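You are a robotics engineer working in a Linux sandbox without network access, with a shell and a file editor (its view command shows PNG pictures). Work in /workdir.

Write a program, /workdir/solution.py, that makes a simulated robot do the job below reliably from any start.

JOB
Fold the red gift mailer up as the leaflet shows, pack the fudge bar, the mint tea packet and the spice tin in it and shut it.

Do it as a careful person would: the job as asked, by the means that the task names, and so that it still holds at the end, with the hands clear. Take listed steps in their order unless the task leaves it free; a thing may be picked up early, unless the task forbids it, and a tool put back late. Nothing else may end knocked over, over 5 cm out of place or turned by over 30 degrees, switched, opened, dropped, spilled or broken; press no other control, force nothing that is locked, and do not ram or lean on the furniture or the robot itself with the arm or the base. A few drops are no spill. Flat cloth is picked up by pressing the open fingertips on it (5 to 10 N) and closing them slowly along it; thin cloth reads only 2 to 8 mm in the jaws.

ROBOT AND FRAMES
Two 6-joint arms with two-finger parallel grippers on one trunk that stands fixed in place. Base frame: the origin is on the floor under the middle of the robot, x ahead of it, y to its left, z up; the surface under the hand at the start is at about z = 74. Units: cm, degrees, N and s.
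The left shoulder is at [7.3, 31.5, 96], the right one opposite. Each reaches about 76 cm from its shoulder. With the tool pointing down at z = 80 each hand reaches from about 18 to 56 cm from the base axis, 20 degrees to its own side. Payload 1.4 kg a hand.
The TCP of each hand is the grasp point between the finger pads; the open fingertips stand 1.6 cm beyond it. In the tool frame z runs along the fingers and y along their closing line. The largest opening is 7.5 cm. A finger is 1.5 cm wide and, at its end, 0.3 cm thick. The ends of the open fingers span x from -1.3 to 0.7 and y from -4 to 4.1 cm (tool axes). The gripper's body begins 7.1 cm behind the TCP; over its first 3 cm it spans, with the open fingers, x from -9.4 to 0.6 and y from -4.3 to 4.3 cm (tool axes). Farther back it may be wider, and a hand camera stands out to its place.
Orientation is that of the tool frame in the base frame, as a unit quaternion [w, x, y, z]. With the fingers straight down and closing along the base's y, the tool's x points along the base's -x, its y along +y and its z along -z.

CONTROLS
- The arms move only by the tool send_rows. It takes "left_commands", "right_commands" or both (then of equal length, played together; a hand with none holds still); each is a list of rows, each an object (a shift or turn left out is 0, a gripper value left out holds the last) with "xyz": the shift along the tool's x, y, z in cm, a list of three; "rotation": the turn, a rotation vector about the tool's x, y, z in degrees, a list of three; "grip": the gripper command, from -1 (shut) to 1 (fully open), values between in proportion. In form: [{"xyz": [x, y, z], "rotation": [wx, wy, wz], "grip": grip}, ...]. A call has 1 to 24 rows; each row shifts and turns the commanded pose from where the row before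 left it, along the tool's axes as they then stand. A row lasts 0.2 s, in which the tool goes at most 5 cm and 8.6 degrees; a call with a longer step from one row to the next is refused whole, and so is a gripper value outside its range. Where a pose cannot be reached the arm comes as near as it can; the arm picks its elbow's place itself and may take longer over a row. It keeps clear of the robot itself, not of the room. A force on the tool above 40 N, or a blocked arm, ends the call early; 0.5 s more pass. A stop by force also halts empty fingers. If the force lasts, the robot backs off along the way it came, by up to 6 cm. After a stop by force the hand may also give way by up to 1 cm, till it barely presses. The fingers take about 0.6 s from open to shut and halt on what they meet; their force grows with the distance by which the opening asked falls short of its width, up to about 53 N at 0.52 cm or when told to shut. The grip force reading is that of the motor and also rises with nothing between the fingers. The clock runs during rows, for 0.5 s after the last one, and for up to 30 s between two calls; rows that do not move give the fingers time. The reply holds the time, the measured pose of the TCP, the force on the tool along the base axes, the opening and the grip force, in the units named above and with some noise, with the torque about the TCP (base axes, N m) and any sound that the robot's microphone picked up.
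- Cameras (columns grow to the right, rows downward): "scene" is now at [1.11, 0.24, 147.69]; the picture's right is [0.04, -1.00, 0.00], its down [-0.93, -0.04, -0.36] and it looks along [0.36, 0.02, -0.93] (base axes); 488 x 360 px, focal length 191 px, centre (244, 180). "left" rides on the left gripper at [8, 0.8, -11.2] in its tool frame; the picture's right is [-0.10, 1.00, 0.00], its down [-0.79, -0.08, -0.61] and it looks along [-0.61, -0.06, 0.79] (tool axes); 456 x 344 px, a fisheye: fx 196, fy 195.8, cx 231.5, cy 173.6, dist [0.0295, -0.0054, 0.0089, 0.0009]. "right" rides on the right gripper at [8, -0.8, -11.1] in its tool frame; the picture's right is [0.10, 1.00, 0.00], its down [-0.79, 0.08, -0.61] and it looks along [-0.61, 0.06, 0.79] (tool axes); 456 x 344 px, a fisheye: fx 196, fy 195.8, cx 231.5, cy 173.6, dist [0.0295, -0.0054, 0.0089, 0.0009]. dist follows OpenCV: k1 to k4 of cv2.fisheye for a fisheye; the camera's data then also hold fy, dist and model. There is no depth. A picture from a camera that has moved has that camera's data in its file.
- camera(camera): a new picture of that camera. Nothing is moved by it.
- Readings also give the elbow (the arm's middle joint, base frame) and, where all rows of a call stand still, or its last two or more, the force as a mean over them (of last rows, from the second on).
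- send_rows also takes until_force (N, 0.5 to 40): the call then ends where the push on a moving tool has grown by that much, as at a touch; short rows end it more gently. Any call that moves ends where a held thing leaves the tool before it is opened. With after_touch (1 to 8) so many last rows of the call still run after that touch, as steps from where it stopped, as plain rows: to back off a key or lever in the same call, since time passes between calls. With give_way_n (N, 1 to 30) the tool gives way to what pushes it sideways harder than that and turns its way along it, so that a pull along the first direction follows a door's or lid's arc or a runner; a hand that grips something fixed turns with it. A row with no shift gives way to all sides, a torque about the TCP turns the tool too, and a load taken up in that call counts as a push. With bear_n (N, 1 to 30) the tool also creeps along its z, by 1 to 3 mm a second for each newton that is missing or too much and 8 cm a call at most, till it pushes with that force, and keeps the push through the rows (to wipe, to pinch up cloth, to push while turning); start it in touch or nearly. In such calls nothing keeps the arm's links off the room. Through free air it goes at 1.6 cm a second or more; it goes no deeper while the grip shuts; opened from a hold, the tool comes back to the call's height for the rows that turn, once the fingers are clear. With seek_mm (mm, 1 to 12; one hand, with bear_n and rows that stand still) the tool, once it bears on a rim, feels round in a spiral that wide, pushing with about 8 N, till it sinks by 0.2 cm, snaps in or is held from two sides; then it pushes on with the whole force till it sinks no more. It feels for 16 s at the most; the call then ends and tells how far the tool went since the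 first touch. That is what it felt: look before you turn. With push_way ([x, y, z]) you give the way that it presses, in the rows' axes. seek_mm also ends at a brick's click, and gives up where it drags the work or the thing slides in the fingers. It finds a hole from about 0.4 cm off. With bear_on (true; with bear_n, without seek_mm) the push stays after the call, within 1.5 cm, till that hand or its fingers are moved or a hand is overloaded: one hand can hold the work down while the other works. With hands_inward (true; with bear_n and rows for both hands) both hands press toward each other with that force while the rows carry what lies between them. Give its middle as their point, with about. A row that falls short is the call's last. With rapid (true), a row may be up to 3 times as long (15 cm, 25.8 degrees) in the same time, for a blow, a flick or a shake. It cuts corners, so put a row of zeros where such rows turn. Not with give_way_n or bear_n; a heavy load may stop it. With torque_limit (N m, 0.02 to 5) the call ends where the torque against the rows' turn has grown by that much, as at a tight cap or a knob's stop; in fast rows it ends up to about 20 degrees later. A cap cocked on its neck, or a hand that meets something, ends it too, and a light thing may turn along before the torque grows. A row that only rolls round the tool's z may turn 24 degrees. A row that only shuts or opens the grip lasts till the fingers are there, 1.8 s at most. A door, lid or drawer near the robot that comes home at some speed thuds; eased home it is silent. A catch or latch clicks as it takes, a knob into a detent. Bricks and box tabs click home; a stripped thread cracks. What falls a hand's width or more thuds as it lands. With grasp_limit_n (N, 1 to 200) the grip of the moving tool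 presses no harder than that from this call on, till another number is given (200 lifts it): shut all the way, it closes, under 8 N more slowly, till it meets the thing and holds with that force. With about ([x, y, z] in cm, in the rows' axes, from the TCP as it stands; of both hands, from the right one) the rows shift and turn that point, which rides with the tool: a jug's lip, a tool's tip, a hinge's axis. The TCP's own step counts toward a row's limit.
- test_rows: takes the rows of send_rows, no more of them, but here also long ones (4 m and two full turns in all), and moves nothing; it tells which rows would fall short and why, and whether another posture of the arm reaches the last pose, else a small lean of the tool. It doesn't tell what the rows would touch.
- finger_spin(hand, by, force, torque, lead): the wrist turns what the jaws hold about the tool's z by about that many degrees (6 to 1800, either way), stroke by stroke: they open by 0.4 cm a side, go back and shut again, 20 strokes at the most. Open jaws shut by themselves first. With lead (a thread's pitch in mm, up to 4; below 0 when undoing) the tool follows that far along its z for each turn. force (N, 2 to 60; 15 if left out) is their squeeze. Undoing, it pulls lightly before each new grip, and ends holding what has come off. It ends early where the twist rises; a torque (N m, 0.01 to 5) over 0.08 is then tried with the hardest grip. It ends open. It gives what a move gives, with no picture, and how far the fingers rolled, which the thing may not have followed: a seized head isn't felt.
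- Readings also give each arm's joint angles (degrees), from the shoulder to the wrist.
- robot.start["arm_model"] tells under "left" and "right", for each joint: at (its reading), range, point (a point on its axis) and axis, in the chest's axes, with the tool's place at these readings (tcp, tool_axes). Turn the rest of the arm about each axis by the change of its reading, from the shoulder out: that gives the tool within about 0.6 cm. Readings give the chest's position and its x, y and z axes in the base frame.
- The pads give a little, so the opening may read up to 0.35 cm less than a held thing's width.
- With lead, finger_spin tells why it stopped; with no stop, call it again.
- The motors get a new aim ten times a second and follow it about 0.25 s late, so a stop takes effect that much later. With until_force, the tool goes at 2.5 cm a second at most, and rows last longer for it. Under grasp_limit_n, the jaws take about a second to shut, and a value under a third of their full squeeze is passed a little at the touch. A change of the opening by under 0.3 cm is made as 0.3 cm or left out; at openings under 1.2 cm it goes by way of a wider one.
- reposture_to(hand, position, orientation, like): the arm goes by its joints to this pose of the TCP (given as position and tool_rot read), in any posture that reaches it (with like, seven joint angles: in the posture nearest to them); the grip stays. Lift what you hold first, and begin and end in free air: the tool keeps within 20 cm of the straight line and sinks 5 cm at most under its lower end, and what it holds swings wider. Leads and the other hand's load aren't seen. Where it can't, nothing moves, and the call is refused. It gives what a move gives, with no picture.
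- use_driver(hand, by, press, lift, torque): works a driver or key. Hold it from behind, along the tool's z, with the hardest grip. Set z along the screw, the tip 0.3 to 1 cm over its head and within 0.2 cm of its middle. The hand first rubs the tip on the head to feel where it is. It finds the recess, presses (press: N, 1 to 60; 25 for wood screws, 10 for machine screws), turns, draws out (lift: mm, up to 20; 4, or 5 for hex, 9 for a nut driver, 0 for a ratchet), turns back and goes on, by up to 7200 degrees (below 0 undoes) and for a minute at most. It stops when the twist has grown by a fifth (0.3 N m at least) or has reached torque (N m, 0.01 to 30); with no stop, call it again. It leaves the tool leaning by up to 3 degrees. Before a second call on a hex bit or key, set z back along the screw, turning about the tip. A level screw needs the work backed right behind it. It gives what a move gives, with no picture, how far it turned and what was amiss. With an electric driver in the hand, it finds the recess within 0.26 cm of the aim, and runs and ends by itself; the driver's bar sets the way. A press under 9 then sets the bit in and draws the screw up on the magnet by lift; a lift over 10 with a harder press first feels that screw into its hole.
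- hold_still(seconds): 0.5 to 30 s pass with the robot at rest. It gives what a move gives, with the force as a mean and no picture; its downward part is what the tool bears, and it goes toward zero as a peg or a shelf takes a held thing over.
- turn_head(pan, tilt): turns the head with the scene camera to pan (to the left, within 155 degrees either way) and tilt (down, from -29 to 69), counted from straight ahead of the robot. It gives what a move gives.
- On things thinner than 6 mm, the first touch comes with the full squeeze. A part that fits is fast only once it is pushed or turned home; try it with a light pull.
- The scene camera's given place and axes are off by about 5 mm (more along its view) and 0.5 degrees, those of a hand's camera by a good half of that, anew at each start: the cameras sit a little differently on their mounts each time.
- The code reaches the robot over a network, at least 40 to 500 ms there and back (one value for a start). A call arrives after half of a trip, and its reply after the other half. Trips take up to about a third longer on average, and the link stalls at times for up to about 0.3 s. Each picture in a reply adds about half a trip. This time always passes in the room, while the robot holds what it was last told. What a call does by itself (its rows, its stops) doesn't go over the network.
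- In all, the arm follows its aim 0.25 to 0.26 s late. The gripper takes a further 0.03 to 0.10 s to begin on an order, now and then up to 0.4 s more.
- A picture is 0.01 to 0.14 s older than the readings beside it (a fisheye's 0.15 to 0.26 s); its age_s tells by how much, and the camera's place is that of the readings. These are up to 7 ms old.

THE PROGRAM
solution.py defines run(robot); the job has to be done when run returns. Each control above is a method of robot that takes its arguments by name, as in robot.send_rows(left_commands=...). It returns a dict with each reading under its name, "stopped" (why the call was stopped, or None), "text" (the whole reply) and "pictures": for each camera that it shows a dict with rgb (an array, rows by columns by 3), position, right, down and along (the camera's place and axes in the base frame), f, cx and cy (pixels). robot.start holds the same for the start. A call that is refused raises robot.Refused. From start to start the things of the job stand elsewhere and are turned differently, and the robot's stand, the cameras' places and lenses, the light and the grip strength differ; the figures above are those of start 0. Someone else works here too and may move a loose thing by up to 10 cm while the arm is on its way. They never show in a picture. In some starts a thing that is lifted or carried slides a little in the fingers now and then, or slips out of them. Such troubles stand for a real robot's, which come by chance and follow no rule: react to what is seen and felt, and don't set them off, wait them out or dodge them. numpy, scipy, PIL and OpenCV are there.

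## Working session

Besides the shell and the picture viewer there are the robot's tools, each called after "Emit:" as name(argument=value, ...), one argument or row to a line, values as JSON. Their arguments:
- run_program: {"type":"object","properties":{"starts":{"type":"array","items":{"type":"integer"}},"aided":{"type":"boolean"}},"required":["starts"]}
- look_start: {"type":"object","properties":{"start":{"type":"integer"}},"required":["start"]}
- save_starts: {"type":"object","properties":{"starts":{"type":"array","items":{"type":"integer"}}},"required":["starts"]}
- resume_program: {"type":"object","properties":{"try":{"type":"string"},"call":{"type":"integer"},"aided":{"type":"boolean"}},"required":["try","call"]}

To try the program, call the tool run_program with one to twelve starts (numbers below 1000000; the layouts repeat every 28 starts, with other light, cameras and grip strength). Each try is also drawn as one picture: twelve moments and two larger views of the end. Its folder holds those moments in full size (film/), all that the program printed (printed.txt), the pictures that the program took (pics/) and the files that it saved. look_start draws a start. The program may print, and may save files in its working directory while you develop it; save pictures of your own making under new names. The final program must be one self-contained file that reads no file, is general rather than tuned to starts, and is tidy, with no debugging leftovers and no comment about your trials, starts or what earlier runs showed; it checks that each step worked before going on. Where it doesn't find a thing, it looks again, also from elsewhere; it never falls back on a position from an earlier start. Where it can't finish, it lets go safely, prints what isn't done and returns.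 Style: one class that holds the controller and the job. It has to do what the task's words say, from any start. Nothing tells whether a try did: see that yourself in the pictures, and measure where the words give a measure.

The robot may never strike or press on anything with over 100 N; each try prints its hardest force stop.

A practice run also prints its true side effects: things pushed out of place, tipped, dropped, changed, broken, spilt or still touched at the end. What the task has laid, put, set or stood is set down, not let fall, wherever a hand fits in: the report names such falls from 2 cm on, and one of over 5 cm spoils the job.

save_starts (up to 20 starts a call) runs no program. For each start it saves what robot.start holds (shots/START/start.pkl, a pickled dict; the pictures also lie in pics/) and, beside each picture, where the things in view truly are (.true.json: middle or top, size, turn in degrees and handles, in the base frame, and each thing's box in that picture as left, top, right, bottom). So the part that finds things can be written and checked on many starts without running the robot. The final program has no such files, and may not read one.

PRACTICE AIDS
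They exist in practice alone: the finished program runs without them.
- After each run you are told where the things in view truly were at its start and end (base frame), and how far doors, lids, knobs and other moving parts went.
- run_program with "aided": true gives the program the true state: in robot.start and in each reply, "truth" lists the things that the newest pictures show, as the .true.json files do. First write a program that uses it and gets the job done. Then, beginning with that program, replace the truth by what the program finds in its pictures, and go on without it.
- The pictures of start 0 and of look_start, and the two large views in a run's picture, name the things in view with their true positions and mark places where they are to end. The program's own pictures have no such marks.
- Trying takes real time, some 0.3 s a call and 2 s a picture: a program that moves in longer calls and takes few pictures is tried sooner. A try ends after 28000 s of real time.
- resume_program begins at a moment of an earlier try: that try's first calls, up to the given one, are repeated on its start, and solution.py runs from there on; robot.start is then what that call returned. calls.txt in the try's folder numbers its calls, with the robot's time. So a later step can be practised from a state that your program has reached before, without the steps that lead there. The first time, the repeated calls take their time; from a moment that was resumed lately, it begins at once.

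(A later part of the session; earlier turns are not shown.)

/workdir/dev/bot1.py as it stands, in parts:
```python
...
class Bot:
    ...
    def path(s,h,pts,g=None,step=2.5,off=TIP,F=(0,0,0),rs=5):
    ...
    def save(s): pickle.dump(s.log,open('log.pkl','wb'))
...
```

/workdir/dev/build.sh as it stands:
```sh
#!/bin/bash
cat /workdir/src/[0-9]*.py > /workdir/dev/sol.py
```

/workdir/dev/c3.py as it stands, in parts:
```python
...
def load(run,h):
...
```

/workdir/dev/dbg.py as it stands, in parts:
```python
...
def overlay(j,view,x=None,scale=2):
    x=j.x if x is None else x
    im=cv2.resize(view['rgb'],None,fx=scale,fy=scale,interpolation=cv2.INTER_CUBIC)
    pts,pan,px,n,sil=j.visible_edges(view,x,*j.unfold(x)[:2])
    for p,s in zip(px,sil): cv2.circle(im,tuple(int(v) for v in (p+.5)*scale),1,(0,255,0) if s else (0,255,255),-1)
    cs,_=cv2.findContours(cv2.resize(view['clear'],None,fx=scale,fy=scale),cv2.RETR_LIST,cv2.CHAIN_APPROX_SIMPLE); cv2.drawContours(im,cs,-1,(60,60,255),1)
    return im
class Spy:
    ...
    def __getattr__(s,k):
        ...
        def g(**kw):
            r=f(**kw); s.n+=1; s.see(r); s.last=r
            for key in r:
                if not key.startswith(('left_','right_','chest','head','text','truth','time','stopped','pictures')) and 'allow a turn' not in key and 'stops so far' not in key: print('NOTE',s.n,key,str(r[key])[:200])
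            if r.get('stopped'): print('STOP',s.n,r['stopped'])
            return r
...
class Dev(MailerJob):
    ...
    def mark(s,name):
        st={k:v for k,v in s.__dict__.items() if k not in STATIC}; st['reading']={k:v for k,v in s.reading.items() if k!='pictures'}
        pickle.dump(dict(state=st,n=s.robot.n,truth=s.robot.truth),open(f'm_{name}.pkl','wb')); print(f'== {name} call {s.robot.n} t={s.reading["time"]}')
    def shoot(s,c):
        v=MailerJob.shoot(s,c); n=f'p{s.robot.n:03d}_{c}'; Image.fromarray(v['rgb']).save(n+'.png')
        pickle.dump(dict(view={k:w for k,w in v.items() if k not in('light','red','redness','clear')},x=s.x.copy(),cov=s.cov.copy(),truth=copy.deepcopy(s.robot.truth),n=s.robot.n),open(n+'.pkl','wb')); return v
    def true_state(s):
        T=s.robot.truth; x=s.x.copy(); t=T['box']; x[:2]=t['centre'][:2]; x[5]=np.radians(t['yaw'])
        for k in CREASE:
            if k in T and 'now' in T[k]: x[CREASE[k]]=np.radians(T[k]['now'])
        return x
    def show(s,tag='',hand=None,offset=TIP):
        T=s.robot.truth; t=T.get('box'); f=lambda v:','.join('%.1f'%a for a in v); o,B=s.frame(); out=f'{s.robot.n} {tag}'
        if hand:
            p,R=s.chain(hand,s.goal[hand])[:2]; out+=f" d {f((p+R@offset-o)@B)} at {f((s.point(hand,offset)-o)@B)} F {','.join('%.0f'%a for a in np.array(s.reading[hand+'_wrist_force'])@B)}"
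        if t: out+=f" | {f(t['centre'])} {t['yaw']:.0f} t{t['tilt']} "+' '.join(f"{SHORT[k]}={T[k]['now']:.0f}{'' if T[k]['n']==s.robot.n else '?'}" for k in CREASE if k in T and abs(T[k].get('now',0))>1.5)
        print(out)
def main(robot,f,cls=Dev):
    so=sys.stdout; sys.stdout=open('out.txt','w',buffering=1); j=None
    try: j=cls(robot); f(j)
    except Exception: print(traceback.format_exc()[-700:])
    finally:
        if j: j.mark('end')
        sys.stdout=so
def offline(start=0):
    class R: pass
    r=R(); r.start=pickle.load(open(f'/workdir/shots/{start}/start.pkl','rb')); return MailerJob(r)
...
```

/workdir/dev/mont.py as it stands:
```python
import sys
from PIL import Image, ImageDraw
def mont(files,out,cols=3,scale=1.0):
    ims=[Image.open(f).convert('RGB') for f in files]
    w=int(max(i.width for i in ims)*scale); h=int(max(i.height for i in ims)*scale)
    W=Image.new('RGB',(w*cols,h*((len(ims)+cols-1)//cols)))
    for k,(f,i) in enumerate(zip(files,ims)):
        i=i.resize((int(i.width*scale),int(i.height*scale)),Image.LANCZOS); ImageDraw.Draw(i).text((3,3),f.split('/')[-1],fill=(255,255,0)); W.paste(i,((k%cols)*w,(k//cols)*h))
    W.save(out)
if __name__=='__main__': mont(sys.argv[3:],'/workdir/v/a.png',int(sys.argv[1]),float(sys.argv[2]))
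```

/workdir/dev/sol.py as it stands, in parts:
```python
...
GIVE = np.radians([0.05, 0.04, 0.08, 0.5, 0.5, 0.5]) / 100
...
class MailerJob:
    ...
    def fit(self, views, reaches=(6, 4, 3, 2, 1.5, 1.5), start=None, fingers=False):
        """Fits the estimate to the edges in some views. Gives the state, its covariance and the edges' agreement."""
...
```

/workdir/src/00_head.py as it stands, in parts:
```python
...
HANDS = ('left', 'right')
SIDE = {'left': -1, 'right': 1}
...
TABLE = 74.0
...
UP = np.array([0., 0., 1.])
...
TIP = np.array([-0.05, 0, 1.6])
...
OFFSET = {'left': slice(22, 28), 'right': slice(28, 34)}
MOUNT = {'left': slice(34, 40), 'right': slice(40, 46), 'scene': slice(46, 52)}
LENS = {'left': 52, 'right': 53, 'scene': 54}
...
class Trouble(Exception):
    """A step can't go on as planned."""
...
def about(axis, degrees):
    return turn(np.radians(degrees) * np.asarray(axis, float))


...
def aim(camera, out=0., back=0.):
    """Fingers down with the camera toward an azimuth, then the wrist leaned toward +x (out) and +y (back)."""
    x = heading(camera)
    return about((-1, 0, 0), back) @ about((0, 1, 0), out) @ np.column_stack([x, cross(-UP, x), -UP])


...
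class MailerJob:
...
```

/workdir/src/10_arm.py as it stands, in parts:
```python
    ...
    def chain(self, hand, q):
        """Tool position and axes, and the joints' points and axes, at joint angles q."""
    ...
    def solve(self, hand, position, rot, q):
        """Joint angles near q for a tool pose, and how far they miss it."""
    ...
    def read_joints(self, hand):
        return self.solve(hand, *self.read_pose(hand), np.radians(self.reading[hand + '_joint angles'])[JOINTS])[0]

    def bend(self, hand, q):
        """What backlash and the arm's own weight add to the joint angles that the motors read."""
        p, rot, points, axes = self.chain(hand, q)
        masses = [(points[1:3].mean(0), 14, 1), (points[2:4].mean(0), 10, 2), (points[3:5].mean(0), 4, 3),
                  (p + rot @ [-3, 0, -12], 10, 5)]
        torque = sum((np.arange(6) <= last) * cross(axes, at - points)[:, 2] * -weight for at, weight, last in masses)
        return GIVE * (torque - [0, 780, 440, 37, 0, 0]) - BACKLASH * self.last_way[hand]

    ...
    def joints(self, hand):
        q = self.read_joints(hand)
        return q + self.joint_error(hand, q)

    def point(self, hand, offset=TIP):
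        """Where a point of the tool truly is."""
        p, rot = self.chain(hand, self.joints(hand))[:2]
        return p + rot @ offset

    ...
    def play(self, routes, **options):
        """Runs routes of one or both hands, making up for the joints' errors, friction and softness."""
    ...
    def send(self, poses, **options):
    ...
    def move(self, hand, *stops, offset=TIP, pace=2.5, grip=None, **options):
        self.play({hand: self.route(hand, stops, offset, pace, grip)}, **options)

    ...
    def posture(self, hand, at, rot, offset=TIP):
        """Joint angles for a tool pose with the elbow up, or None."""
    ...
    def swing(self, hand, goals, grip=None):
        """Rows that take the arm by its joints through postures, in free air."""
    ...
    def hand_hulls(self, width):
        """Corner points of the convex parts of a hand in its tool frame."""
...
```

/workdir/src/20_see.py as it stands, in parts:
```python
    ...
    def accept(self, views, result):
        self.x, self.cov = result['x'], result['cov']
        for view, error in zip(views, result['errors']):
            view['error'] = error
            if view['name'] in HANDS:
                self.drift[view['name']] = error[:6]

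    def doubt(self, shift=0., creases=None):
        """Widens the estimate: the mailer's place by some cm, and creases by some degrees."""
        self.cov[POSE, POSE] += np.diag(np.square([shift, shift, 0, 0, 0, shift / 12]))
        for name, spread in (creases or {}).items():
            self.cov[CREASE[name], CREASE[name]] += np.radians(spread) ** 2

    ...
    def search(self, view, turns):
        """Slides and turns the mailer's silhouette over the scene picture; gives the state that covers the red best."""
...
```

View /workdir/v/a.png

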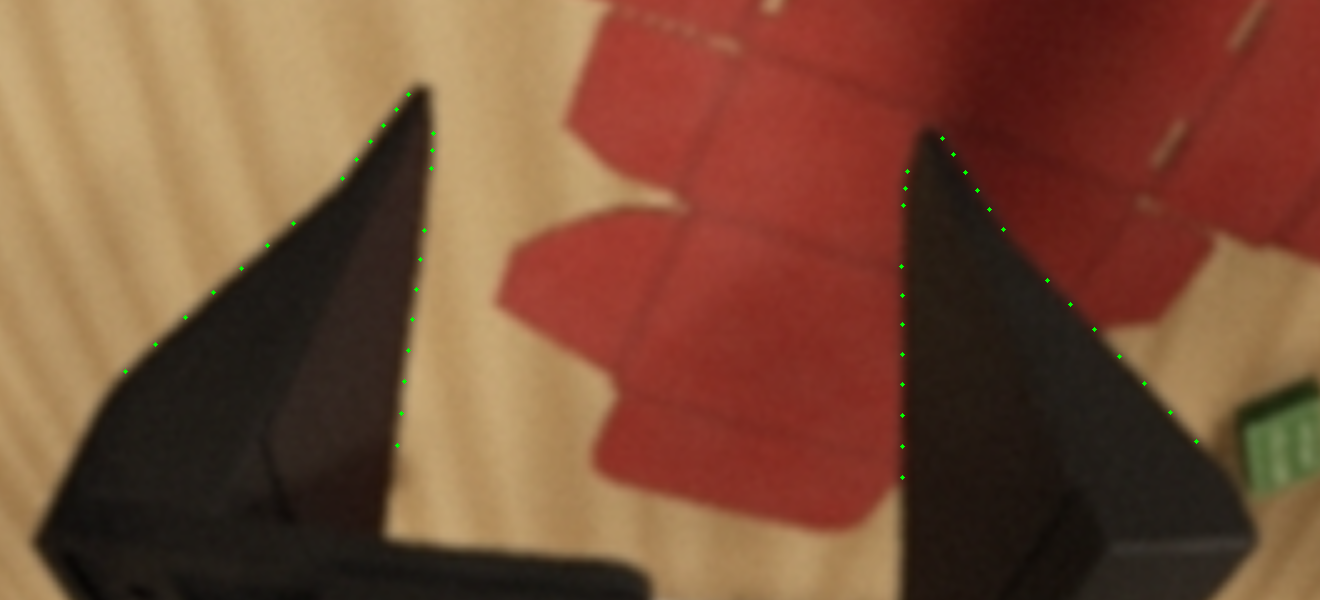

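```bash
cd /workdir; python3 - <<'E'
import re
s=open('src/00_head.py').read()
s=re.sub(r"FINGER_EDGES = .*?\]\]\n","FINGER_EDGES = [[(0.7, 4.01, 1.2), (0.7, 4.4, -1.0)], [(0.7, 4.76, -2.0), (0.7, 5.89, -4.7)],\n                [(-0.2, 3.75, 1.56), (-0.7, 3.75, 1.31)], [(-1.37, 3.75, 0.6), (-3.17, 3.75, -2.2)]]\n",s,flags=re.S)
open('src/00_head.py','w').write(s)
E
cat > src/30_start.py <<'E'
    # ---------------------------------------------------------------- moves in the mailer's frame

    def placed(self, hand, stop, frame=None):
        """A stop written for the right hand in the mailer's frame, as one for this hand in the base frame."""
        origin, axes = frame or self.frame()
        axes, stop = axes * [SIDE[hand], 1, 1], dict(stop)
        if 'at' in stop:
            stop['at'] = origin + axes @ np.asarray(stop['at'], float)
        if 'rot' in stop:
            stop['rot'] = axes @ stop['rot'] * [1, SIDE[hand], 1]
        if 'push' in stop:
            stop['push'] = axes @ np.asarray(stop['push'], float)
        return stop

    def work(self, hand, *stops, offset=TIP, pace=2.5, grip=None, **options):
        offset = np.asarray(offset) * [1, SIDE[hand], 1]
        self.move(hand, *[self.placed(hand, stop) for stop in stops], offset=offset, pace=pace, grip=grip, **options)

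    def local(self, hand, offset=TIP):
        """Where a tool point is in the mailer's frame, mirrored for the left hand."""
        origin, axes = self.frame()
        return (self.point(hand, np.asarray(offset) * [1, SIDE[hand], 1]) - origin) @ axes * [SIDE[hand], 1, 1]

    def travel(self, hand, *stops, offset=TIP, grip=None, frame=None):
        """Takes a hand by its joints through stops in the mailer's frame."""
        goals = []
        for stop in stops:
            stop = self.placed(hand, stop, frame)
            goals.append(self.posture(hand, stop['at'], stop['rot'], np.asarray(offset) * [1, SIDE[hand], 1]))
            if goals[-1] is None:
                raise Trouble(f"the {hand} hand cannot reach {np.round(stop['at']).tolist()}")
        self.play({hand: self.swing(hand, goals, grip)})

    def square(self, x=0., y=0.):
        """The frame of a mailer that lies at (x, y) with its lid away from the robot."""
        return np.array([x, y, TABLE]), about(UP, -90)

    def park(self, *hands):
        routes = {}
        for hand in hands:
            stop = self.placed(hand, dict(at=(44, 29, 17), rot=aim(-90, 10, -10)), self.square())
            routes[hand] = self.swing(hand, [self.posture(hand, stop['at'], stop['rot'])], 1)
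        self.play(routes)

    # ---------------------------------------------------------------- finding the blank

    def find_blank(self):
        self.park(*HANDS)
        self.reading = self.robot.turn_head(pan=0, tilt=60)
        view = self.shoot('scene')
        self.x[:2] = 42, 0
        self.x = self.search(view, range(0, 360, 4))
        self.doubt(3)
        self.accept([view], self.fit([view]))
        return view

    def calibrate(self, scene):
        """Learns the errors of the arms and the cameras from pictures of the flat blank."""
        origin, axes = self.frame()
        middle = origin + axes @ [0, 5, 0]
        frame = self.square(np.clip(middle[0] - 4, 35, 41), np.clip(middle[1], -8, 8))
        views = [scene]
        for hand in HANDS:
            for at, rot in (((8, 6, 10), aim(0, 40, -20)), ((2, 2, 12), aim(0, 15)), ((3, 8, 10), aim(-90, 0, -15)),
                            ((9, 4, 8), aim(-60, 10, 5)), ((8, 4, 9), aim(-150, 25))):
                self.travel(hand, dict(at=at, rot=rot), frame=frame)
                self.send({hand: [self.commanded[hand] + (None,)]})
                views.append(self.shoot(hand))
            self.park(hand)
        result = self.fit(views, (14, 12, 10, 8, 6, 5, 4, 3, 3, 2, 2, 1.5, 1.5, 1.5), fingers=True)
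        self.accept(views, result)
        return views, result

E
dev/build.sh; cat > solution.py <<'E'
import sys; sys.path.insert(0,'/workdir/dev')
from dbg import *
def job(j):
    t=time.time(); v=j.find_blank(); print(j.x[:2],np.degrees(j.x[5]),time.process_time()); j.show()
    views,r=j.calibrate(v); print(j.x[:2],np.degrees(j.x[5]),r['share'],time.process_time())
    for h in HANDS: print(np.degrees(j.x[OFFSET[h]]),j.x[MOUNT[h]]*[1,1,1,57,57,57],j.x[LENS[h]]*100); j.drift[h]*=0
    print(j.x[MOUNT['scene']]*[1,1,1,57,57,57],np.sqrt(np.diag(j.cov))[:6]); print(np.degrees(np.std([v['error'][:6] for v in views[1:]],0)),[round(v['error'][6],2) for v in views])
    for i,v in enumerate(views): Image.fromarray(overlay(j,v,scale=1)).save(f'o{i:02d}.png')
    j.mark('cal')
    for h in HANDS:
      for at,rot,off in (((5,0),aim(0,0),TIP),((20,0),aim(-90,0),TIP),((5,-9),aim(0,25),(.7,0,1.6)),((11,18),aim(0,35,-10),(.7,0,1.6))):
        try:
            j.travel(h,dict(at=(*at,5),rot=rot),offset=off,grip=-1); j.work(h,dict(at=(*at,1.2)),offset=off); j.show('air',h,np.array(off)); j.work(h,dict(at=(*at,-.5)),offset=off,pace=.5); j.show('touch',h,np.array(off)); j.work(h,dict(at=(*at,6)),offset=off)
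        except Trouble as e: print(e)
      j.park(h)
def run(robot): main(robot,job)
E
cat > last.sh <<'E'
#!/bin/bash
# usage: last.sh [cols scale [glob]] : prints out.txt of all runs of the newest call
n=$(ls /workdir/runs | tail -1 | cut -c1-3)
for d in /workdir/runs/${n}_*; do cd $d; echo "# $(basename $d)"; cut -c1-${W:-220} out.txt | tail -${T:-70}; grep -A30 Traceback printed.txt; done
[ -n "$1" ] && python3 /workdir/dev/mont.py $1 $2 ${3:-p[0-9]*.png}
E
cat > res.sh <<'E'
#!/bin/bash
# usage: res.sh run mark : choose the state for resume_program
cp /workdir/runs/$1/m_$2.pkl /workdir/dev/resume.pkl; python3 -c "
import pickle; print('$1 call',pickle.load(open('/workdir/dev/resume.pkl','rb'))['n'])"
E
chmod +x res.sh
```

```text
(no output)
```

Emit:
run_program(
  starts=[18],
  aided=true,
)

```text
start 18: the program ran to its end; ended at 127 s after 65 calls; force stops 0; side effects: none; picture: runs/015_start18/film.png
truly, at the start (base frame, cm): red gift mailer middle [42.0, 1.5, 74.1], turned -97.0 degrees; fudge bar middle [62.2, 35.2, 74.9], turned -135.0 degrees; red gift mailer inside top [42.4, 1.4, 74.3], turned -97.0 degrees; mint tea packet middle [60.9, 22.5, 74.9], turned -63.0 degrees; spice tin middle [42.2, -44.5, 74.9], turned 39.0 degrees; red gift mailer right front ear middle [31.6, -8.9, 74.1], turned to -0.0 degrees (shut 90.0, open 0.0); red gift mailer right outer wall middle [40.5, -11.4, 74.1], turned to -0.0 degrees (shut 90.0, open 0.0); red gift mailer right wall top middle [40.1, -15.4, 74.1], turned to 0.0 degrees (shut 90.0, open 0.0); red gift mailer front wall middle [32.8, 2.6, 74.1], turned to -0.0 degrees (shut 90.0, open 0.0); red gift mailer right inner wall middle [39.6, -19.3, 74.1], turned to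 0.0 degrees (shut 90.0, open 0.0); red gift mailer right back ear middle [49.8, -11.0, 74.1], turned to 0.0 degrees (shut 90.0, open 0.0); red gift mailer back wall middle [51.3, 0.4, 74.1], turned to -0.0 degrees (shut 90.0, open 0.0); red gift mailer left front ear middle [34.3, 14.0, 74.1], turned to -0.0 degrees (shut 90.0, open 0.0); red gift mailer left outer wall middle [43.5, 14.4, 74.1], turned to -0.0 degrees (shut 90.0, open 0.0); red gift mailer right lid wing middle [59.0, -11.5, 74.1], turned to 0.0 degrees (shut 90.0, open 0.0); red gift mailer left back ear middle [52.5, 11.9, 74.1], turned to 0.0 degrees (shut 90.0, open 0.0)
truly, at the end (base frame, cm): red gift mailer middle [42.1, 1.5, 74.2], turned -96.0 degrees; fudge bar middle [62.2, 35.2, 74.9], turned -135.0 degrees; red gift mailer inside top [42.5, 1.5, 74.3], turned -96.0 degrees; mint tea packet middle [60.9, 22.5, 74.9], turned -63.0 degrees; spice tin middle [42.2, -44.5, 74.9], turned 39.0 degrees; red gift mailer right inner wall middle [39.7, -19.3, 74.2], turned to 0.0 degrees (shut 90.0, open 0.0); red gift mailer left inner wall middle [44.4, 22.3, 74.2], turned to 0.0 degrees (shut 90.0, open 0.0); red gift mailer right wall top middle [40.2, -15.4, 74.2], turned to -0.0 degrees (shut 90.0, open 0.0); red gift mailer left wall top middle [44.0, 18.4, 74.2], turned to -0.0 degrees (shut 90.0, open 0.0); red gift mailer left front ear middle [34.3, 14.0, 74.2], turned to 0.0 degrees (shut 90.0, open 0.0); red gift mailer left outer wall middle [43.5, 14.4, 74.2], turned to 0.0 degrees (shut 90.0, open 0.0); red gift mailer right outer wall middle [40.6, -11.4, 74.2], turned to 0.0 degrees (shut 90.0, open 0.0); red gift mailer right front ear middle [31.7, -8.9, 74.2], turned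 to 0.0 degrees (shut 90.0, open 0.0); red gift mailer right back ear middle [49.9, -11.0, 74.2], turned to 0.0 degrees (shut 90.0, open 0.0)
truly, parts that move: red gift mailer right front ear turns from 90 (shut) to 0 (open) degrees: -0 at the start, -0 to -0 on the way, 0 at the end; red gift mailer right outer wall turns from 90 (shut) to 0 (open) degrees: -0 at the start, -0 to -0 on the way, 0 at the end; red gift mailer right wall top turns from 90 (shut) to 0 (open) degrees: 0 at the start, 0 to 0 on the way, -0 at the end; red gift mailer front wall turns from 90 (shut) to 0 (open) degrees: -0 at the start, -0 to -0 on the way, -0 at the end; red gift mailer right inner wall turns from 90 (shut) to 0 (open) degrees: 0 at the start, 0 to 0 on the way, 0 at the end; red gift mailer right back ear turns from 90 (shut) to 0 (open) degrees: 0 at the start, 0 to 0 on the way, 0 at the end; red gift mailer back wall turns from 90 (shut) to 0 (open) degrees: -0 at the start, -0 to -0 on the way, -0 at the end; red gift mailer left front ear turns from 90 (shut) to 0 (open) degrees: -0 at the start, -0 to -0 on the way, 0 at the end
```

```bash
cd /workdir; ./last.sh 4 1 'o*.png'
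```

```text
# 015_start18
NOTE 3 taken 
[42.1   1.05] 263.01713784940176 1.34600709
3  | 42.0,1.5,74.1 -97 t0 
NOTE 6 taken 
NOTE 9 taken 
NOTE 12 taken 
NOTE 15 taken 
NOTE 18 taken 
NOTE 22 taken 
NOTE 25 taken 
NOTE 28 taken 
NOTE 31 taken 
NOTE 34 taken 
[41.95  1.02] 262.73903899719454 0.9778515948318048 3.44511266
[ 1.53 -0.04 -0.12 -0.57  2.28  1.27] [0.08 0.14 0.07 0.16 0.02 0.18] 0.08513101513567586
[ 0.72 -0.14 -0.12  0.78  2.51 -2.99] [-0.36  0.32  0.35 -0.43 -0.02  0.03] -0.21891838215547268
[-0.22  0.18 -0.64 -0.44 -0.55 -0.25] [0.1  0.14 0.   0.   0.   0.  ]
[0.04 0.04 0.05 0.07 0.07 0.11] [np.float64(0.08), np.float64(0.51), np.float64(0.21), np.float64(0.48), np.float64(0.07), np.float64(0.23), np.float64(0.6), np.float64(0.01), np.float64(0.58), np.float64(0.18), np.float
== cal call 35 t=60.1
37 air d -5.0,-0.0,1.2 at -4.7,-0.3,0.8 F 1,0,3 | 42.0,1.5,74.1 -97 t0 
38 touch d -5.0,-0.0,-0.5 at -4.4,0.2,0.3 F -1,-1,7 | 42.0,1.5,74.1 -97 t0 
41 air d -20.0,-0.0,1.2 at -20.1,-0.6,1.0 F -0,0,2 | 42.0,1.5,74.2 -97 t0 
42 touch d -20.0,-0.0,-0.5 at -20.2,-0.4,0.2 F 1,-6,7 | 42.0,1.5,74.2 -97 t0 
45 air d -5.0,-9.0,1.2 at -5.2,-9.6,0.7 F -1,1,3 | 42.0,1.5,74.2 -97 t0 
46 touch d -5.0,-9.0,-0.5 at -4.9,-9.0,0.3 F -1,-2,10 | 42.0,1.5,74.2 -97 t0 
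the left hand cannot reach [61.0, 10.0, 79.0]
50 air d 5.0,-0.0,1.2 at 5.1,-0.3,1.1 F -1,-1,2 | 42.0,1.5,74.2 -97 t0 
51 touch d 5.0,-0.0,-0.5 at 4.7,0.1,0.4 F -3,2,7 | 42.0,1.5,74.1 -97 t0 
54 air d 20.0,-0.0,1.2 at 20.3,-0.4,1.1 F 0,2,2 | 42.0,1.5,74.1 -97 t0 
55 touch d 20.0,-0.0,-0.5 at 20.2,0.2,0.4 F -0,-2,8 | 42.0,1.5,74.2 -97 t0 
58 air d 5.0,-9.0,1.2 at 5.4,-9.7,0.7 F 1,0,2 | 42.0,1.5,74.2 -97 t0 
59 touch d 5.0,-9.0,-0.5 at 4.8,-9.2,0.5 F 3,-0,11 | 42.0,1.5,74.2 -97 t0 
62 air d 11.0,18.0,1.2 at 11.3,17.9,1.3 F 1,0,2 | 42.0,1.5,74.2 -97 t0 
63 touch d 11.0,18.0,-0.5 at 11.1,18.4,0.3 F 1,-2,5 | 42.1,1.5,74.2 -97 t0 
== end call 65 t=127.0
```

```bash
cd /workdir; sed -i "s/'stopped','pictures'))/'stopped','pictures','taken'))/" dev/dbg.py; cat > dev/r1.py <<'E'
from dbg import *
j=offline(0)
def low(R,p,w=7.5): return min((p+h@R.T)[:,2].min() for h in j.hand_hulls(w)[2:])-TABLE
for name,at,az in (('wing far',(11.5,22.4,0),-19.6),('corner',(14.3,21.2,0),-45),('wing tip',(14.4,19.5,0),-90),('flap',(3,30.7,0),0)):
  for cam in (0,180):
    for t in (0,20,30,40,50,60):
        out=[]
        for lean in (-10,0,8):
          best=None
          for xc in np.arange(50,27,-1.):
            R=about(UP,az)@aim(cam,t,0); R=about(about(UP,az)@[-1,0,0],lean)@R
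            off=np.array([.7 if cam==0 else -.8,3.75*np.sign((R[:,1]@(about(UP,az)@[0,1,0]))),1.6])
            s=j.placed('right',dict(at=at,rot=R),j.square(xc,0)); q=j.posture('right',s['at'],s['rot'],off)
            if q is not None and q[2]>.7: best=(xc,np.degrees(q).round().astype(int).tolist(),round(low(s['rot'],s['at']-s['rot']@off),1)); break
          out.append(best[0] if best and lean!=8 else best)
        print(name,'cam',cam,'tilt',t,*out)
E
python3 dev/r1.py | grep -v "None None None"
python3 dev/mont.py 7 0.55 $(for i in $(seq 0 27); do echo shots/$i/pics/000_scene.png; done)
```

```text
wing far cam 0 tilt 0 34.0 31.0 (np.float64(28.0), [28, 70, 45, 70, 84, -43], np.float64(7.8))
wing far cam 0 tilt 20 41.0 38.0 (np.float64(35.0), [19, 72, 41, 61, 70, -48], np.float64(7.2))
wing far cam 0 tilt 30 44.0 41.0 (np.float64(37.0), [16, 69, 48, 50, 62, -49], np.float64(5.8))
wing far cam 0 tilt 40 47.0 43.0 (np.float64(40.0), [12, 71, 46, 44, 53, -49], np.float64(3.3))
wing far cam 0 tilt 50 48.0 45.0 (np.float64(43.0), [9, 75, 42, 38, 44, -47], np.float64(0.6))
wing far cam 0 tilt 60 50.0 47.0 (np.float64(45.0), [7, 77, 46, 25, 36, -42], np.float64(-2.1))
corner cam 0 tilt 0 32.0 31.0 (np.float64(29.0), [23, 70, 46, 68, 83, -22], np.float64(7.8))
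corner cam 0 tilt 20 42.0 40.0 (np.float64(38.0), [17, 71, 42, 52, 74, -25], np.float64(7.2))
corner cam 0 tilt 30 46.0 44.0 (np.float64(42.0), [14, 71, 44, 42, 69, -25], np.float64(5.8))
corner cam 0 tilt 40 50.0 48.0 (np.float64(46.0), [11, 74, 43, 31, 64, -23], np.float64(3.3))
corner cam 0 tilt 50 50.0 50.0 (np.float64(49.0), [9, 74, 48, 16, 59, -20], np.float64(0.6))
corner cam 0 tilt 60 50.0 50.0 (np.float64(50.0), [8, 71, 61, -5, 55, -15], np.float64(-2.1))
wing tip cam 0 tilt 0 None 29.0 (np.float64(31.0), [19, 72, 41, 64, 82, 19], np.float64(7.8))
wing tip cam 0 tilt 20 37.0 38.0 (np.float64(40.0), [18, 72, 41, 45, 89, 19], np.float64(7.2))
wing tip cam 0 tilt 30 41.0 43.0 (np.float64(44.0), [18, 71, 45, 33, 92, 19], np.float64(5.8))
wing tip cam 0 tilt 40 46.0 47.0 (np.float64(48.0), [17, 73, 47, 20, 95, 18], np.float64(3.3))
wing tip cam 0 tilt 50 50.0 50.0 (np.float64(50.0), [18, 70, 58, 2, 99, 18], np.float64(0.6))
wing tip cam 0 tilt 60 50.0 50.0 (np.float64(50.0), [19, 67, 72, -19, 103, 17], np.float64(-2.1))
flap cam 0 tilt 20 30.0 None None
flap cam 0 tilt 30 32.0 28.0 None
flap cam 0 tilt 40 33.0 29.0 None
flap cam 0 tilt 50 34.0 31.0 (np.float64(28.0), [18, 75, 42, 50, 41, -63], np.float64(0.6))
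flap cam 0 tilt 60 35.0 32.0 (np.float64(29.0), [15, 75, 47, 41, 31, -61], np.float64(-2.1))
flap cam 180 tilt 0 30.0 None None
flap cam 180 tilt 20 33.0 29.0 None
flap cam 180 tilt 30 33.0 30.0 None
flap cam 180 tilt 40 34.0 31.0 (np.float64(28.0), [14, 78, 45, 53, 49, 108], np.float64(0.5))
flap cam 180 tilt 50 34.0 31.0 (np.float64(29.0), [12, 81, 44, 48, 40, 108], np.float64(-1.5))
flap cam 180 tilt 60 33.0 31.0 (np.float64(30.0), [10, 86, 42, 43, 30, 111], np.float64(-3.5))
```

View /workdir/v/a.png

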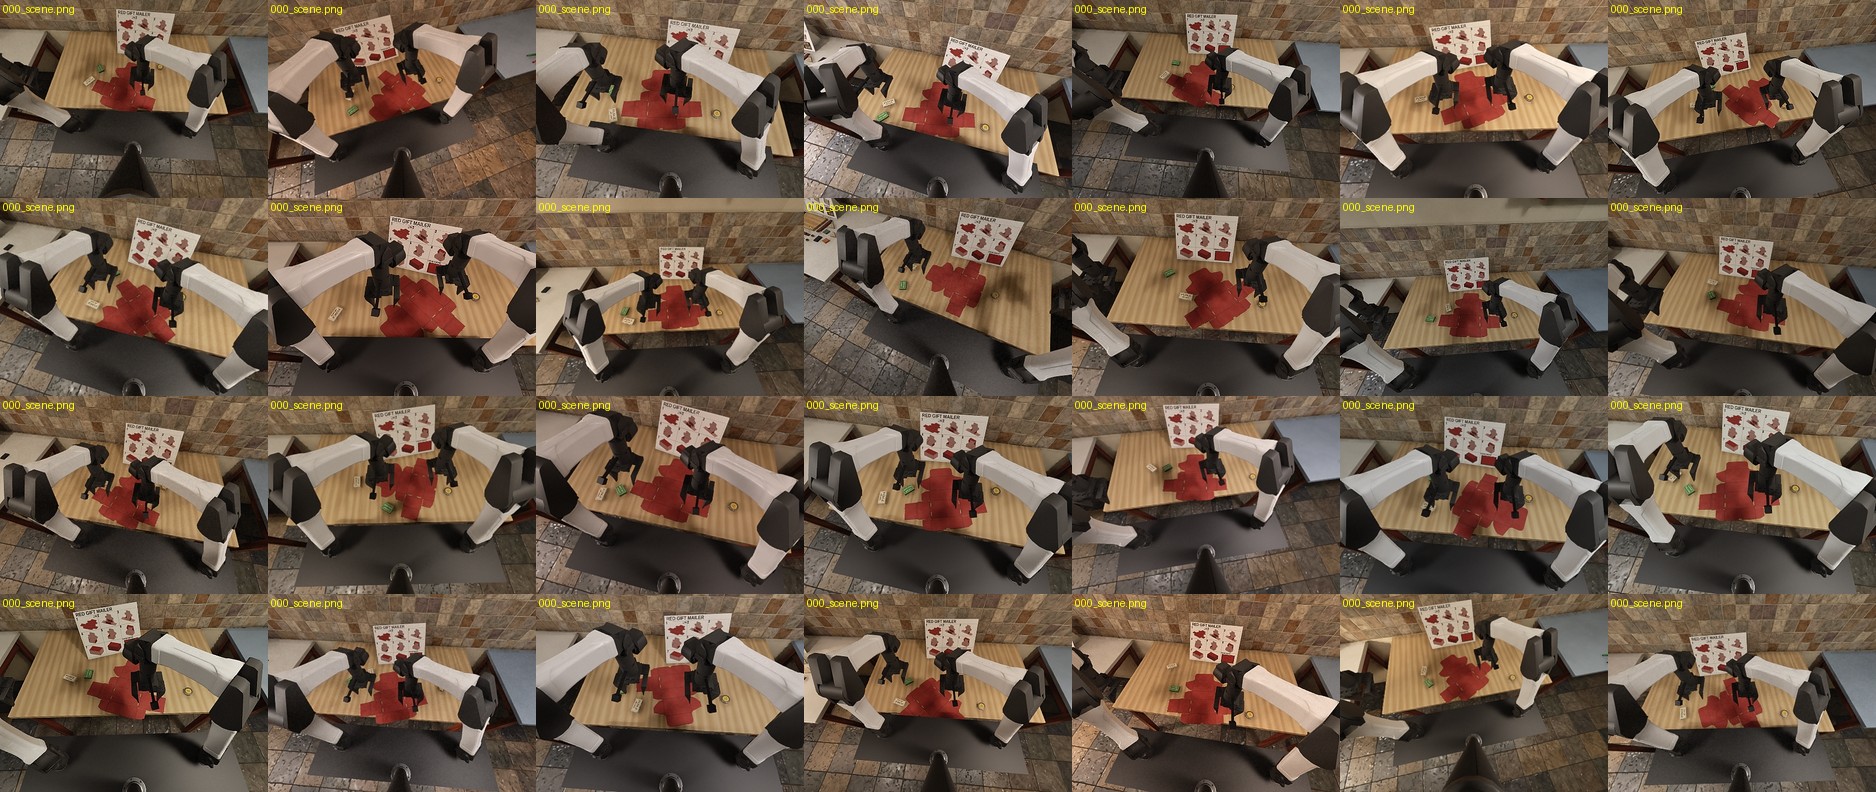

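```bash
cd /workdir; ./res.sh 015_start18 cal; python3 - <<'E'
s=open('dev/dbg.py').read()
s=s.replace("    def true_state(s):","""    def play(s,routes,**kw):
        MailerJob.play(s,routes,**kw)
        for h,rows in routes.items():
            q=s.read_joints(h); c=s.solve(h,*s.commanded[h],q)[0]
            with open('track.pkl','ab') as f: pickle.dump(dict(h=h,n=s.robot.n,goal=s.goal[h],true=s.joints(h),q=q,cmd=c,way=s.last_way[h],F=s.force[h],qs=np.array([r[0] for r in rows]),z=s.point(h)[2]),f)
    def peek(s,*cams):
        for c in cams: s.shoot(c)
    def sync(s):
        x=s.true_state(); s.x[6:22]=x[6:22]
    def true_state(s):""")
open('dev/dbg.py','w').write(s)
E
cat > solution.py <<'E'
import sys; sys.path.insert(0,'/workdir/dev')
from dbg import *
def job(j):
    H,Wk='left','right'
    j.travel(H,dict(at=(1,-3.3,7),rot=aim(-90,0,-22)),offset=(.7,0,1.6),grip=1)
    j.work(H,dict(at=(1,-3.3,1.2)),dict(at=(1,-3.3,.2),pace=.5),dict(push=(0,0,-25)),offset=(.7,0,1.6)); j.show('hold',H,np.array((.7,0,1.6)))
    off=np.array((.7,-3.75,1.6)); n=np.array([.335,.942,0]); e=np.array([11.5,22.2,0]); r0=e[1]-5.65
    def rot(a): Z=about(UP,-19.6*np.cos(np.radians(min(a,90)))); return Z@aim(0,43,5)
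    print(rot(0)@off)
    j.travel(Wk,dict(at=e+1.3*n+[0,0,5],rot=rot(0)),offset=off,grip=1)
    j.work(Wk,dict(at=e+1.3*n+[0,0,1]),dict(at=e+1.3*n+[0,0,-.5],pace=.5),offset=off); z0=j.local(Wk,off)[2]; j.show('touch',Wk,off)
    j.work(Wk,dict(at=e+1.3*n+[0,0,z0-.1]),dict(at=e-.4*n+[0,0,z0-.1]),offset=off,pace=.4); j.show('slide',Wk,off)
    for a,N,h in ((0,5,0),(3,5,0),(7,5,0),(12,4,0),(20,3,0),(30,2,0),(45,2,0),(60,1,.5),(75,0,1.2),(90,0,2),(100,0,2.5)):
        R=about((1,0,0),a); at=[0,5.65,0]+R@(e-[0,5.65,0])+[0,0,z0-h]
        j.work(Wk,dict(at=at,rot=rot(a),push=-N*R@n),offset=off,pace=.8); j.show(f'a{a}',Wk,off)
        if a in (20,60,100): j.peek('scene')
    j.work(Wk,dict(at=at+[2,3.5,1]),dict(at=at+[9,4,4]),offset=off); j.peek('scene',Wk,H); j.show()
def run(robot): main(robot,job)
E
```

```text
015_start18 call 35
```

Emit:
resume_program(
  try="015_start18",
  call=35,
  aided=true,
)

```text
start 18: the program ran to its end; ended at 100 s after 23 calls; force stops 0; side effects: treats is still touched; picture: runs/016_start18/film.png
truly, at the start (base frame, cm): red gift mailer middle [42.0, 1.5, 74.1], turned -97.0 degrees; fudge bar middle [62.2, 35.2, 74.9], turned -135.0 degrees; red gift mailer inside top [42.4, 1.4, 74.3], turned -97.0 degrees; mint tea packet middle [60.9, 22.5, 74.9], turned -63.0 degrees; spice tin middle [42.2, -44.5, 74.9], turned 39.0 degrees; red gift mailer right front ear middle [31.6, -8.9, 74.1], turned to -0.0 degrees (shut 90.0, open 0.0); red gift mailer right outer wall middle [40.5, -11.4, 74.1], turned to -0.0 degrees (shut 90.0, open 0.0); red gift mailer right wall top middle [40.1, -15.4, 74.1], turned to 0.0 degrees (shut 90.0, open 0.0); red gift mailer front wall middle [32.8, 2.6, 74.1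], turned to -0.0 degrees (shut 90.0, open 0.0); red gift mailer right inner wall middle [39.6, -19.3, 74.1], turned to 0.0 degrees (shut 90.0, open 0.0); red gift mailer right back ear middle [49.8, -11.0, 74.1], turned to 0.0 degrees (shut 90.0, open 0.0); red gift mailer back wall middle [51.3, 0.4, 74.1], turned to -0.0 degrees (shut 90.0, open 0.0); red gift mailer left front ear middle [34.3, 14.0, 74.1], turned to -0.0 degrees (shut 90.0, open 0.0); red gift mailer left outer wall middle [43.5, 14.4, 74.1], turned to -0.0 degrees (shut 90.0, open 0.0); red gift mailer right lid wing middle [59.0, -11.5, 74.1], turned to 0.0 degrees (shut 90.0, open 0.0); red gift mailer left back ear middle [52.5, 11.9, 74.1], turned to 0.0 degrees (shut 90.0, open 0.0)
truly, at the end (base frame, cm): red gift mailer middle [42.1, 1.4, 74.1], turned -97.0 degrees; fudge bar middle [62.2, 35.2, 74.9], turned -135.0 degrees; red gift mailer inside top [42.5, 1.4, 74.3], turned -97.0 degrees; mint tea packet middle [60.9, 22.5, 74.9], turned -63.0 degrees; spice tin middle [42.2, -44.5, 74.9], turned 39.0 degrees; red gift mailer front wall middle [32.9, 2.5, 74.2], turned to 0.1 degrees (shut 90.0, open 0.0); red gift mailer left front ear middle [34.3, 13.9, 74.2], turned to 0.0 degrees (shut 90.0, open 0.0); red gift mailer left outer wall middle [43.6, 14.4, 74.2], turned to 0.0 degrees (shut 90.0, open 0.0); red gift mailer back wall middle [51.4, 0.4, 74.2], turned to 0.1 degrees (shut 90.0, open 0.0); red gift mailer right front ear middle [31.7, -8.9, 74.2], turned to 0.0 degrees (shut 90.0, open 0.0); red gift mailer right outer wall middle [40.6, -11.5, 74.2], turned to 0.0 degrees (shut 90.0, open 0.0); red gift mailer left wall top middle [44.0, 18.3, 74.2], turned to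 -0.0 degrees (shut 90.0, open 0.0); red gift mailer left back ear middle [52.5, 11.8, 74.2], turned to -0.0 degrees (shut 90.0, open 0.0); red gift mailer right back ear middle [49.9, -11.0, 74.2], turned to -0.0 degrees (shut 90.0, open 0.0); red gift mailer right wall top middle [40.2, -15.4, 74.2], turned to -0.0 degrees (shut 90.0, open 0.0); red gift mailer right inner wall middle [39.7, -19.3, 74.2], turned to -0.0 degrees (shut 90.0, open 0.0)
truly, parts that move: red gift mailer right front ear turns from 90 (shut) to 0 (open) degrees: -0 at the start, -0 to -0 on the way, 0 at the end; red gift mailer right outer wall turns from 90 (shut) to 0 (open) degrees: -0 at the start, -0 to -0 on the way, 0 at the end; red gift mailer right wall top turns from 90 (shut) to 0 (open) degrees: 0 at the start, 0 to 0 on the way, -0 at the end; red gift mailer front wall turns from 90 (shut) to 0 (open) degrees: -0 at the start, -0 to 0.1 on the way, 0.1 at the end; red gift mailer right inner wall turns from 90 (shut) to 0 (open) degrees: 0 at the start, 0 to 0 on the way, -0 at the end; red gift mailer right back ear turns from 90 (shut) to 0 (open) degrees: 0 at the start, 0 to 0 on the way, -0 at the end; red gift mailer back wall turns from 90 (shut) to 0 (open) degrees: -0 at the start, -0 to 6.8 on the way, 0.1 at the end; red gift mailer left front ear turns from 90 (shut) to 0 (open) degrees: -0 at the start, -0 to -0 on the way, 0 at the end
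```

```bash
cd /workdir; ./last.sh 3 1.3
```

```text
# 016_start18
37 hold d -1.0,-3.3,0.2 at -1.1,-4.5,-0.5 F -2,-3,28 | 42.1,1.5,74.1 -97 t0 
[ 0.66  3.58 -1.97]
39 touch d 11.9,23.4,-0.5 at 11.4,23.4,-0.0 F -1,0,3 | 42.1,1.5,74.1 -97 t0 
40 slide d 11.4,21.8,-0.1 at 11.4,22.5,0.0 F -2,12,-4 | 42.1,1.5,74.1 -97 t0 
41 a0 d 11.5,22.2,-0.0 at 11.0,21.7,-0.1 F 1,-3,2 | 42.1,1.5,74.1 -97 t0 
42 a3 d 11.5,22.2,0.8 at 11.0,21.6,0.2 F -1,5,-4 | 42.1,1.5,74.1 -97 t0 
43 a7 d 11.5,22.1,2.0 at 11.0,21.6,1.4 F -0,4,-5 | 42.1,1.5,74.1 -97 t0 back=4 lid=2 rw=2
44 a12 d 11.5,21.8,3.4 at 11.1,21.5,3.0 F -2,13,-3 | 42.1,1.5,74.1 -97 t0 back=7 lid=5 rw=4
45 a20 d 11.5,21.2,5.6 at 11.0,18.8,3.9 F -2,9,-2 | 42.1,1.5,74.1 -97 t0 
47 a30 d 11.5,20.0,8.3 at 11.0,18.0,6.9 F -3,10,-2 | 42.1,1.4,74.1 -97 t0 
48 a45 d 11.5,17.4,11.7 at 11.4,15.9,10.3 F -2,10,-0 | 42.1,1.4,74.1 -97 t0 
49 a60 d 11.5,13.9,13.8 at 11.3,13.3,13.2 F -1,9,-1 | 42.1,1.4,74.1 -97 t0 
51 a75 d 11.5,9.9,14.8 at 11.3,10.1,14.7 F -2,9,1 | 42.1,1.4,74.1 -97 t0 
52 a90 d 11.5,5.6,14.5 at 11.5,5.8,14.6 F -2,8,0 | 42.1,1.4,74.1 -97 t0 
53 a100 d 11.5,2.8,13.8 at 11.7,2.8,13.8 F -1,8,-0 | 42.1,1.4,74.1 -97 t0 
58  | 42.1,1.4,74.1 -97 t0 
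== end call 58 t=97.5
```

```bash
cd /workdir; cat > solution.py <<'E'
import sys; sys.path.insert(0,'/workdir/dev')
from dbg import *
def job(j):
    rng=np.random.default_rng(0); j.park(*HANDS); j.x[:2]=38,0; j.x[5]=-np.pi/2
    for h in HANDS:
        n=0
        while n<14:
            at=np.array([rng.uniform(2,24),rng.uniform(-10,20),rng.uniform(9,14)]); rot=aim(rng.uniform(-100,0),rng.uniform(0,40),rng.uniform(-20,10))
            s=j.placed(h,dict(at=at,rot=rot)); q=j.posture(h,s['at'],s['rot'])
            if q is None or q[2]<.75: continue
            try:
                j.travel(h,dict(at=at,rot=rot)); n+=1
                j.work(h,dict(at=at+[0,0,-4]),pace=rng.choice([.5,1,2.5]))
                for k in range(3): j.work(h,dict(at=at+[0,0,-4]+rng.normal(size=3)*1.2),pace=rng.choice([.4,1,2.5]))
            except Trouble as e: print(e)
        j.park(h)
def run(robot): main(robot,job)
E
cat > dev/tr.py <<'E'
from dbg import *
j=offline(0)
def loadall(f):
    o=[];f=open(f,'rb')
    while 1:
        try:o.append(pickle.load(f))
        except EOFError: return o
for f in sys.argv[1:]:
  for h in HANDS:
    L=[l for l in loadall(f) if l['h']==h and len(l['qs'])>1]; print(f,h,len(L))
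    E=np.array([j.chain(h,l['true'])[0]-j.chain(h,l['goal'])[0] for l in L]); print('  tip err',E.mean(0),E.std(0))
    for l in L: j.last_way[h]=np.zeros(6); l['g']=j.bend(h,l['q'])/GIVE/100+np.array([0,7.8,4.4,.37,0,0]); l['v']=np.degrees(l['qs'][-1]-l['qs'][-2]); l['tot']=np.degrees(l['qs'][-1]-l['qs'][0])
    for k in range(6):
        M=[l for l in L if abs(l['tot'][k])>.5 and l['v'][k]*l['tot'][k]>0]; y=np.degrees([l['cmd'][k]-l['q'][k] for l in M]); s=np.array([np.sign(l['v'][k]) for l in M]); g=np.array([l['g'][k] for l in M]); v=np.array([l['v'][k] for l in M]); gm=g-g.mean()
        A=np.c_[s*0+1,s,gm,s*(abs(g)-abs(g).mean()),np.clip(v,-3,3)]; c=np.linalg.lstsq(A,y,rcond=None)[0]; c2=np.linalg.lstsq(A[:,:2],y,rcond=None)[0]
        print('  J',k+1,len(M),'const,sign,g,s*|g|,v',c,'res %.2f'%np.std(y-A@c),'simple',c2,'%.2f'%np.std(y-A[:,:2]@c2),'g %.1f'%g.mean())
E
```

```text
(no output)
```

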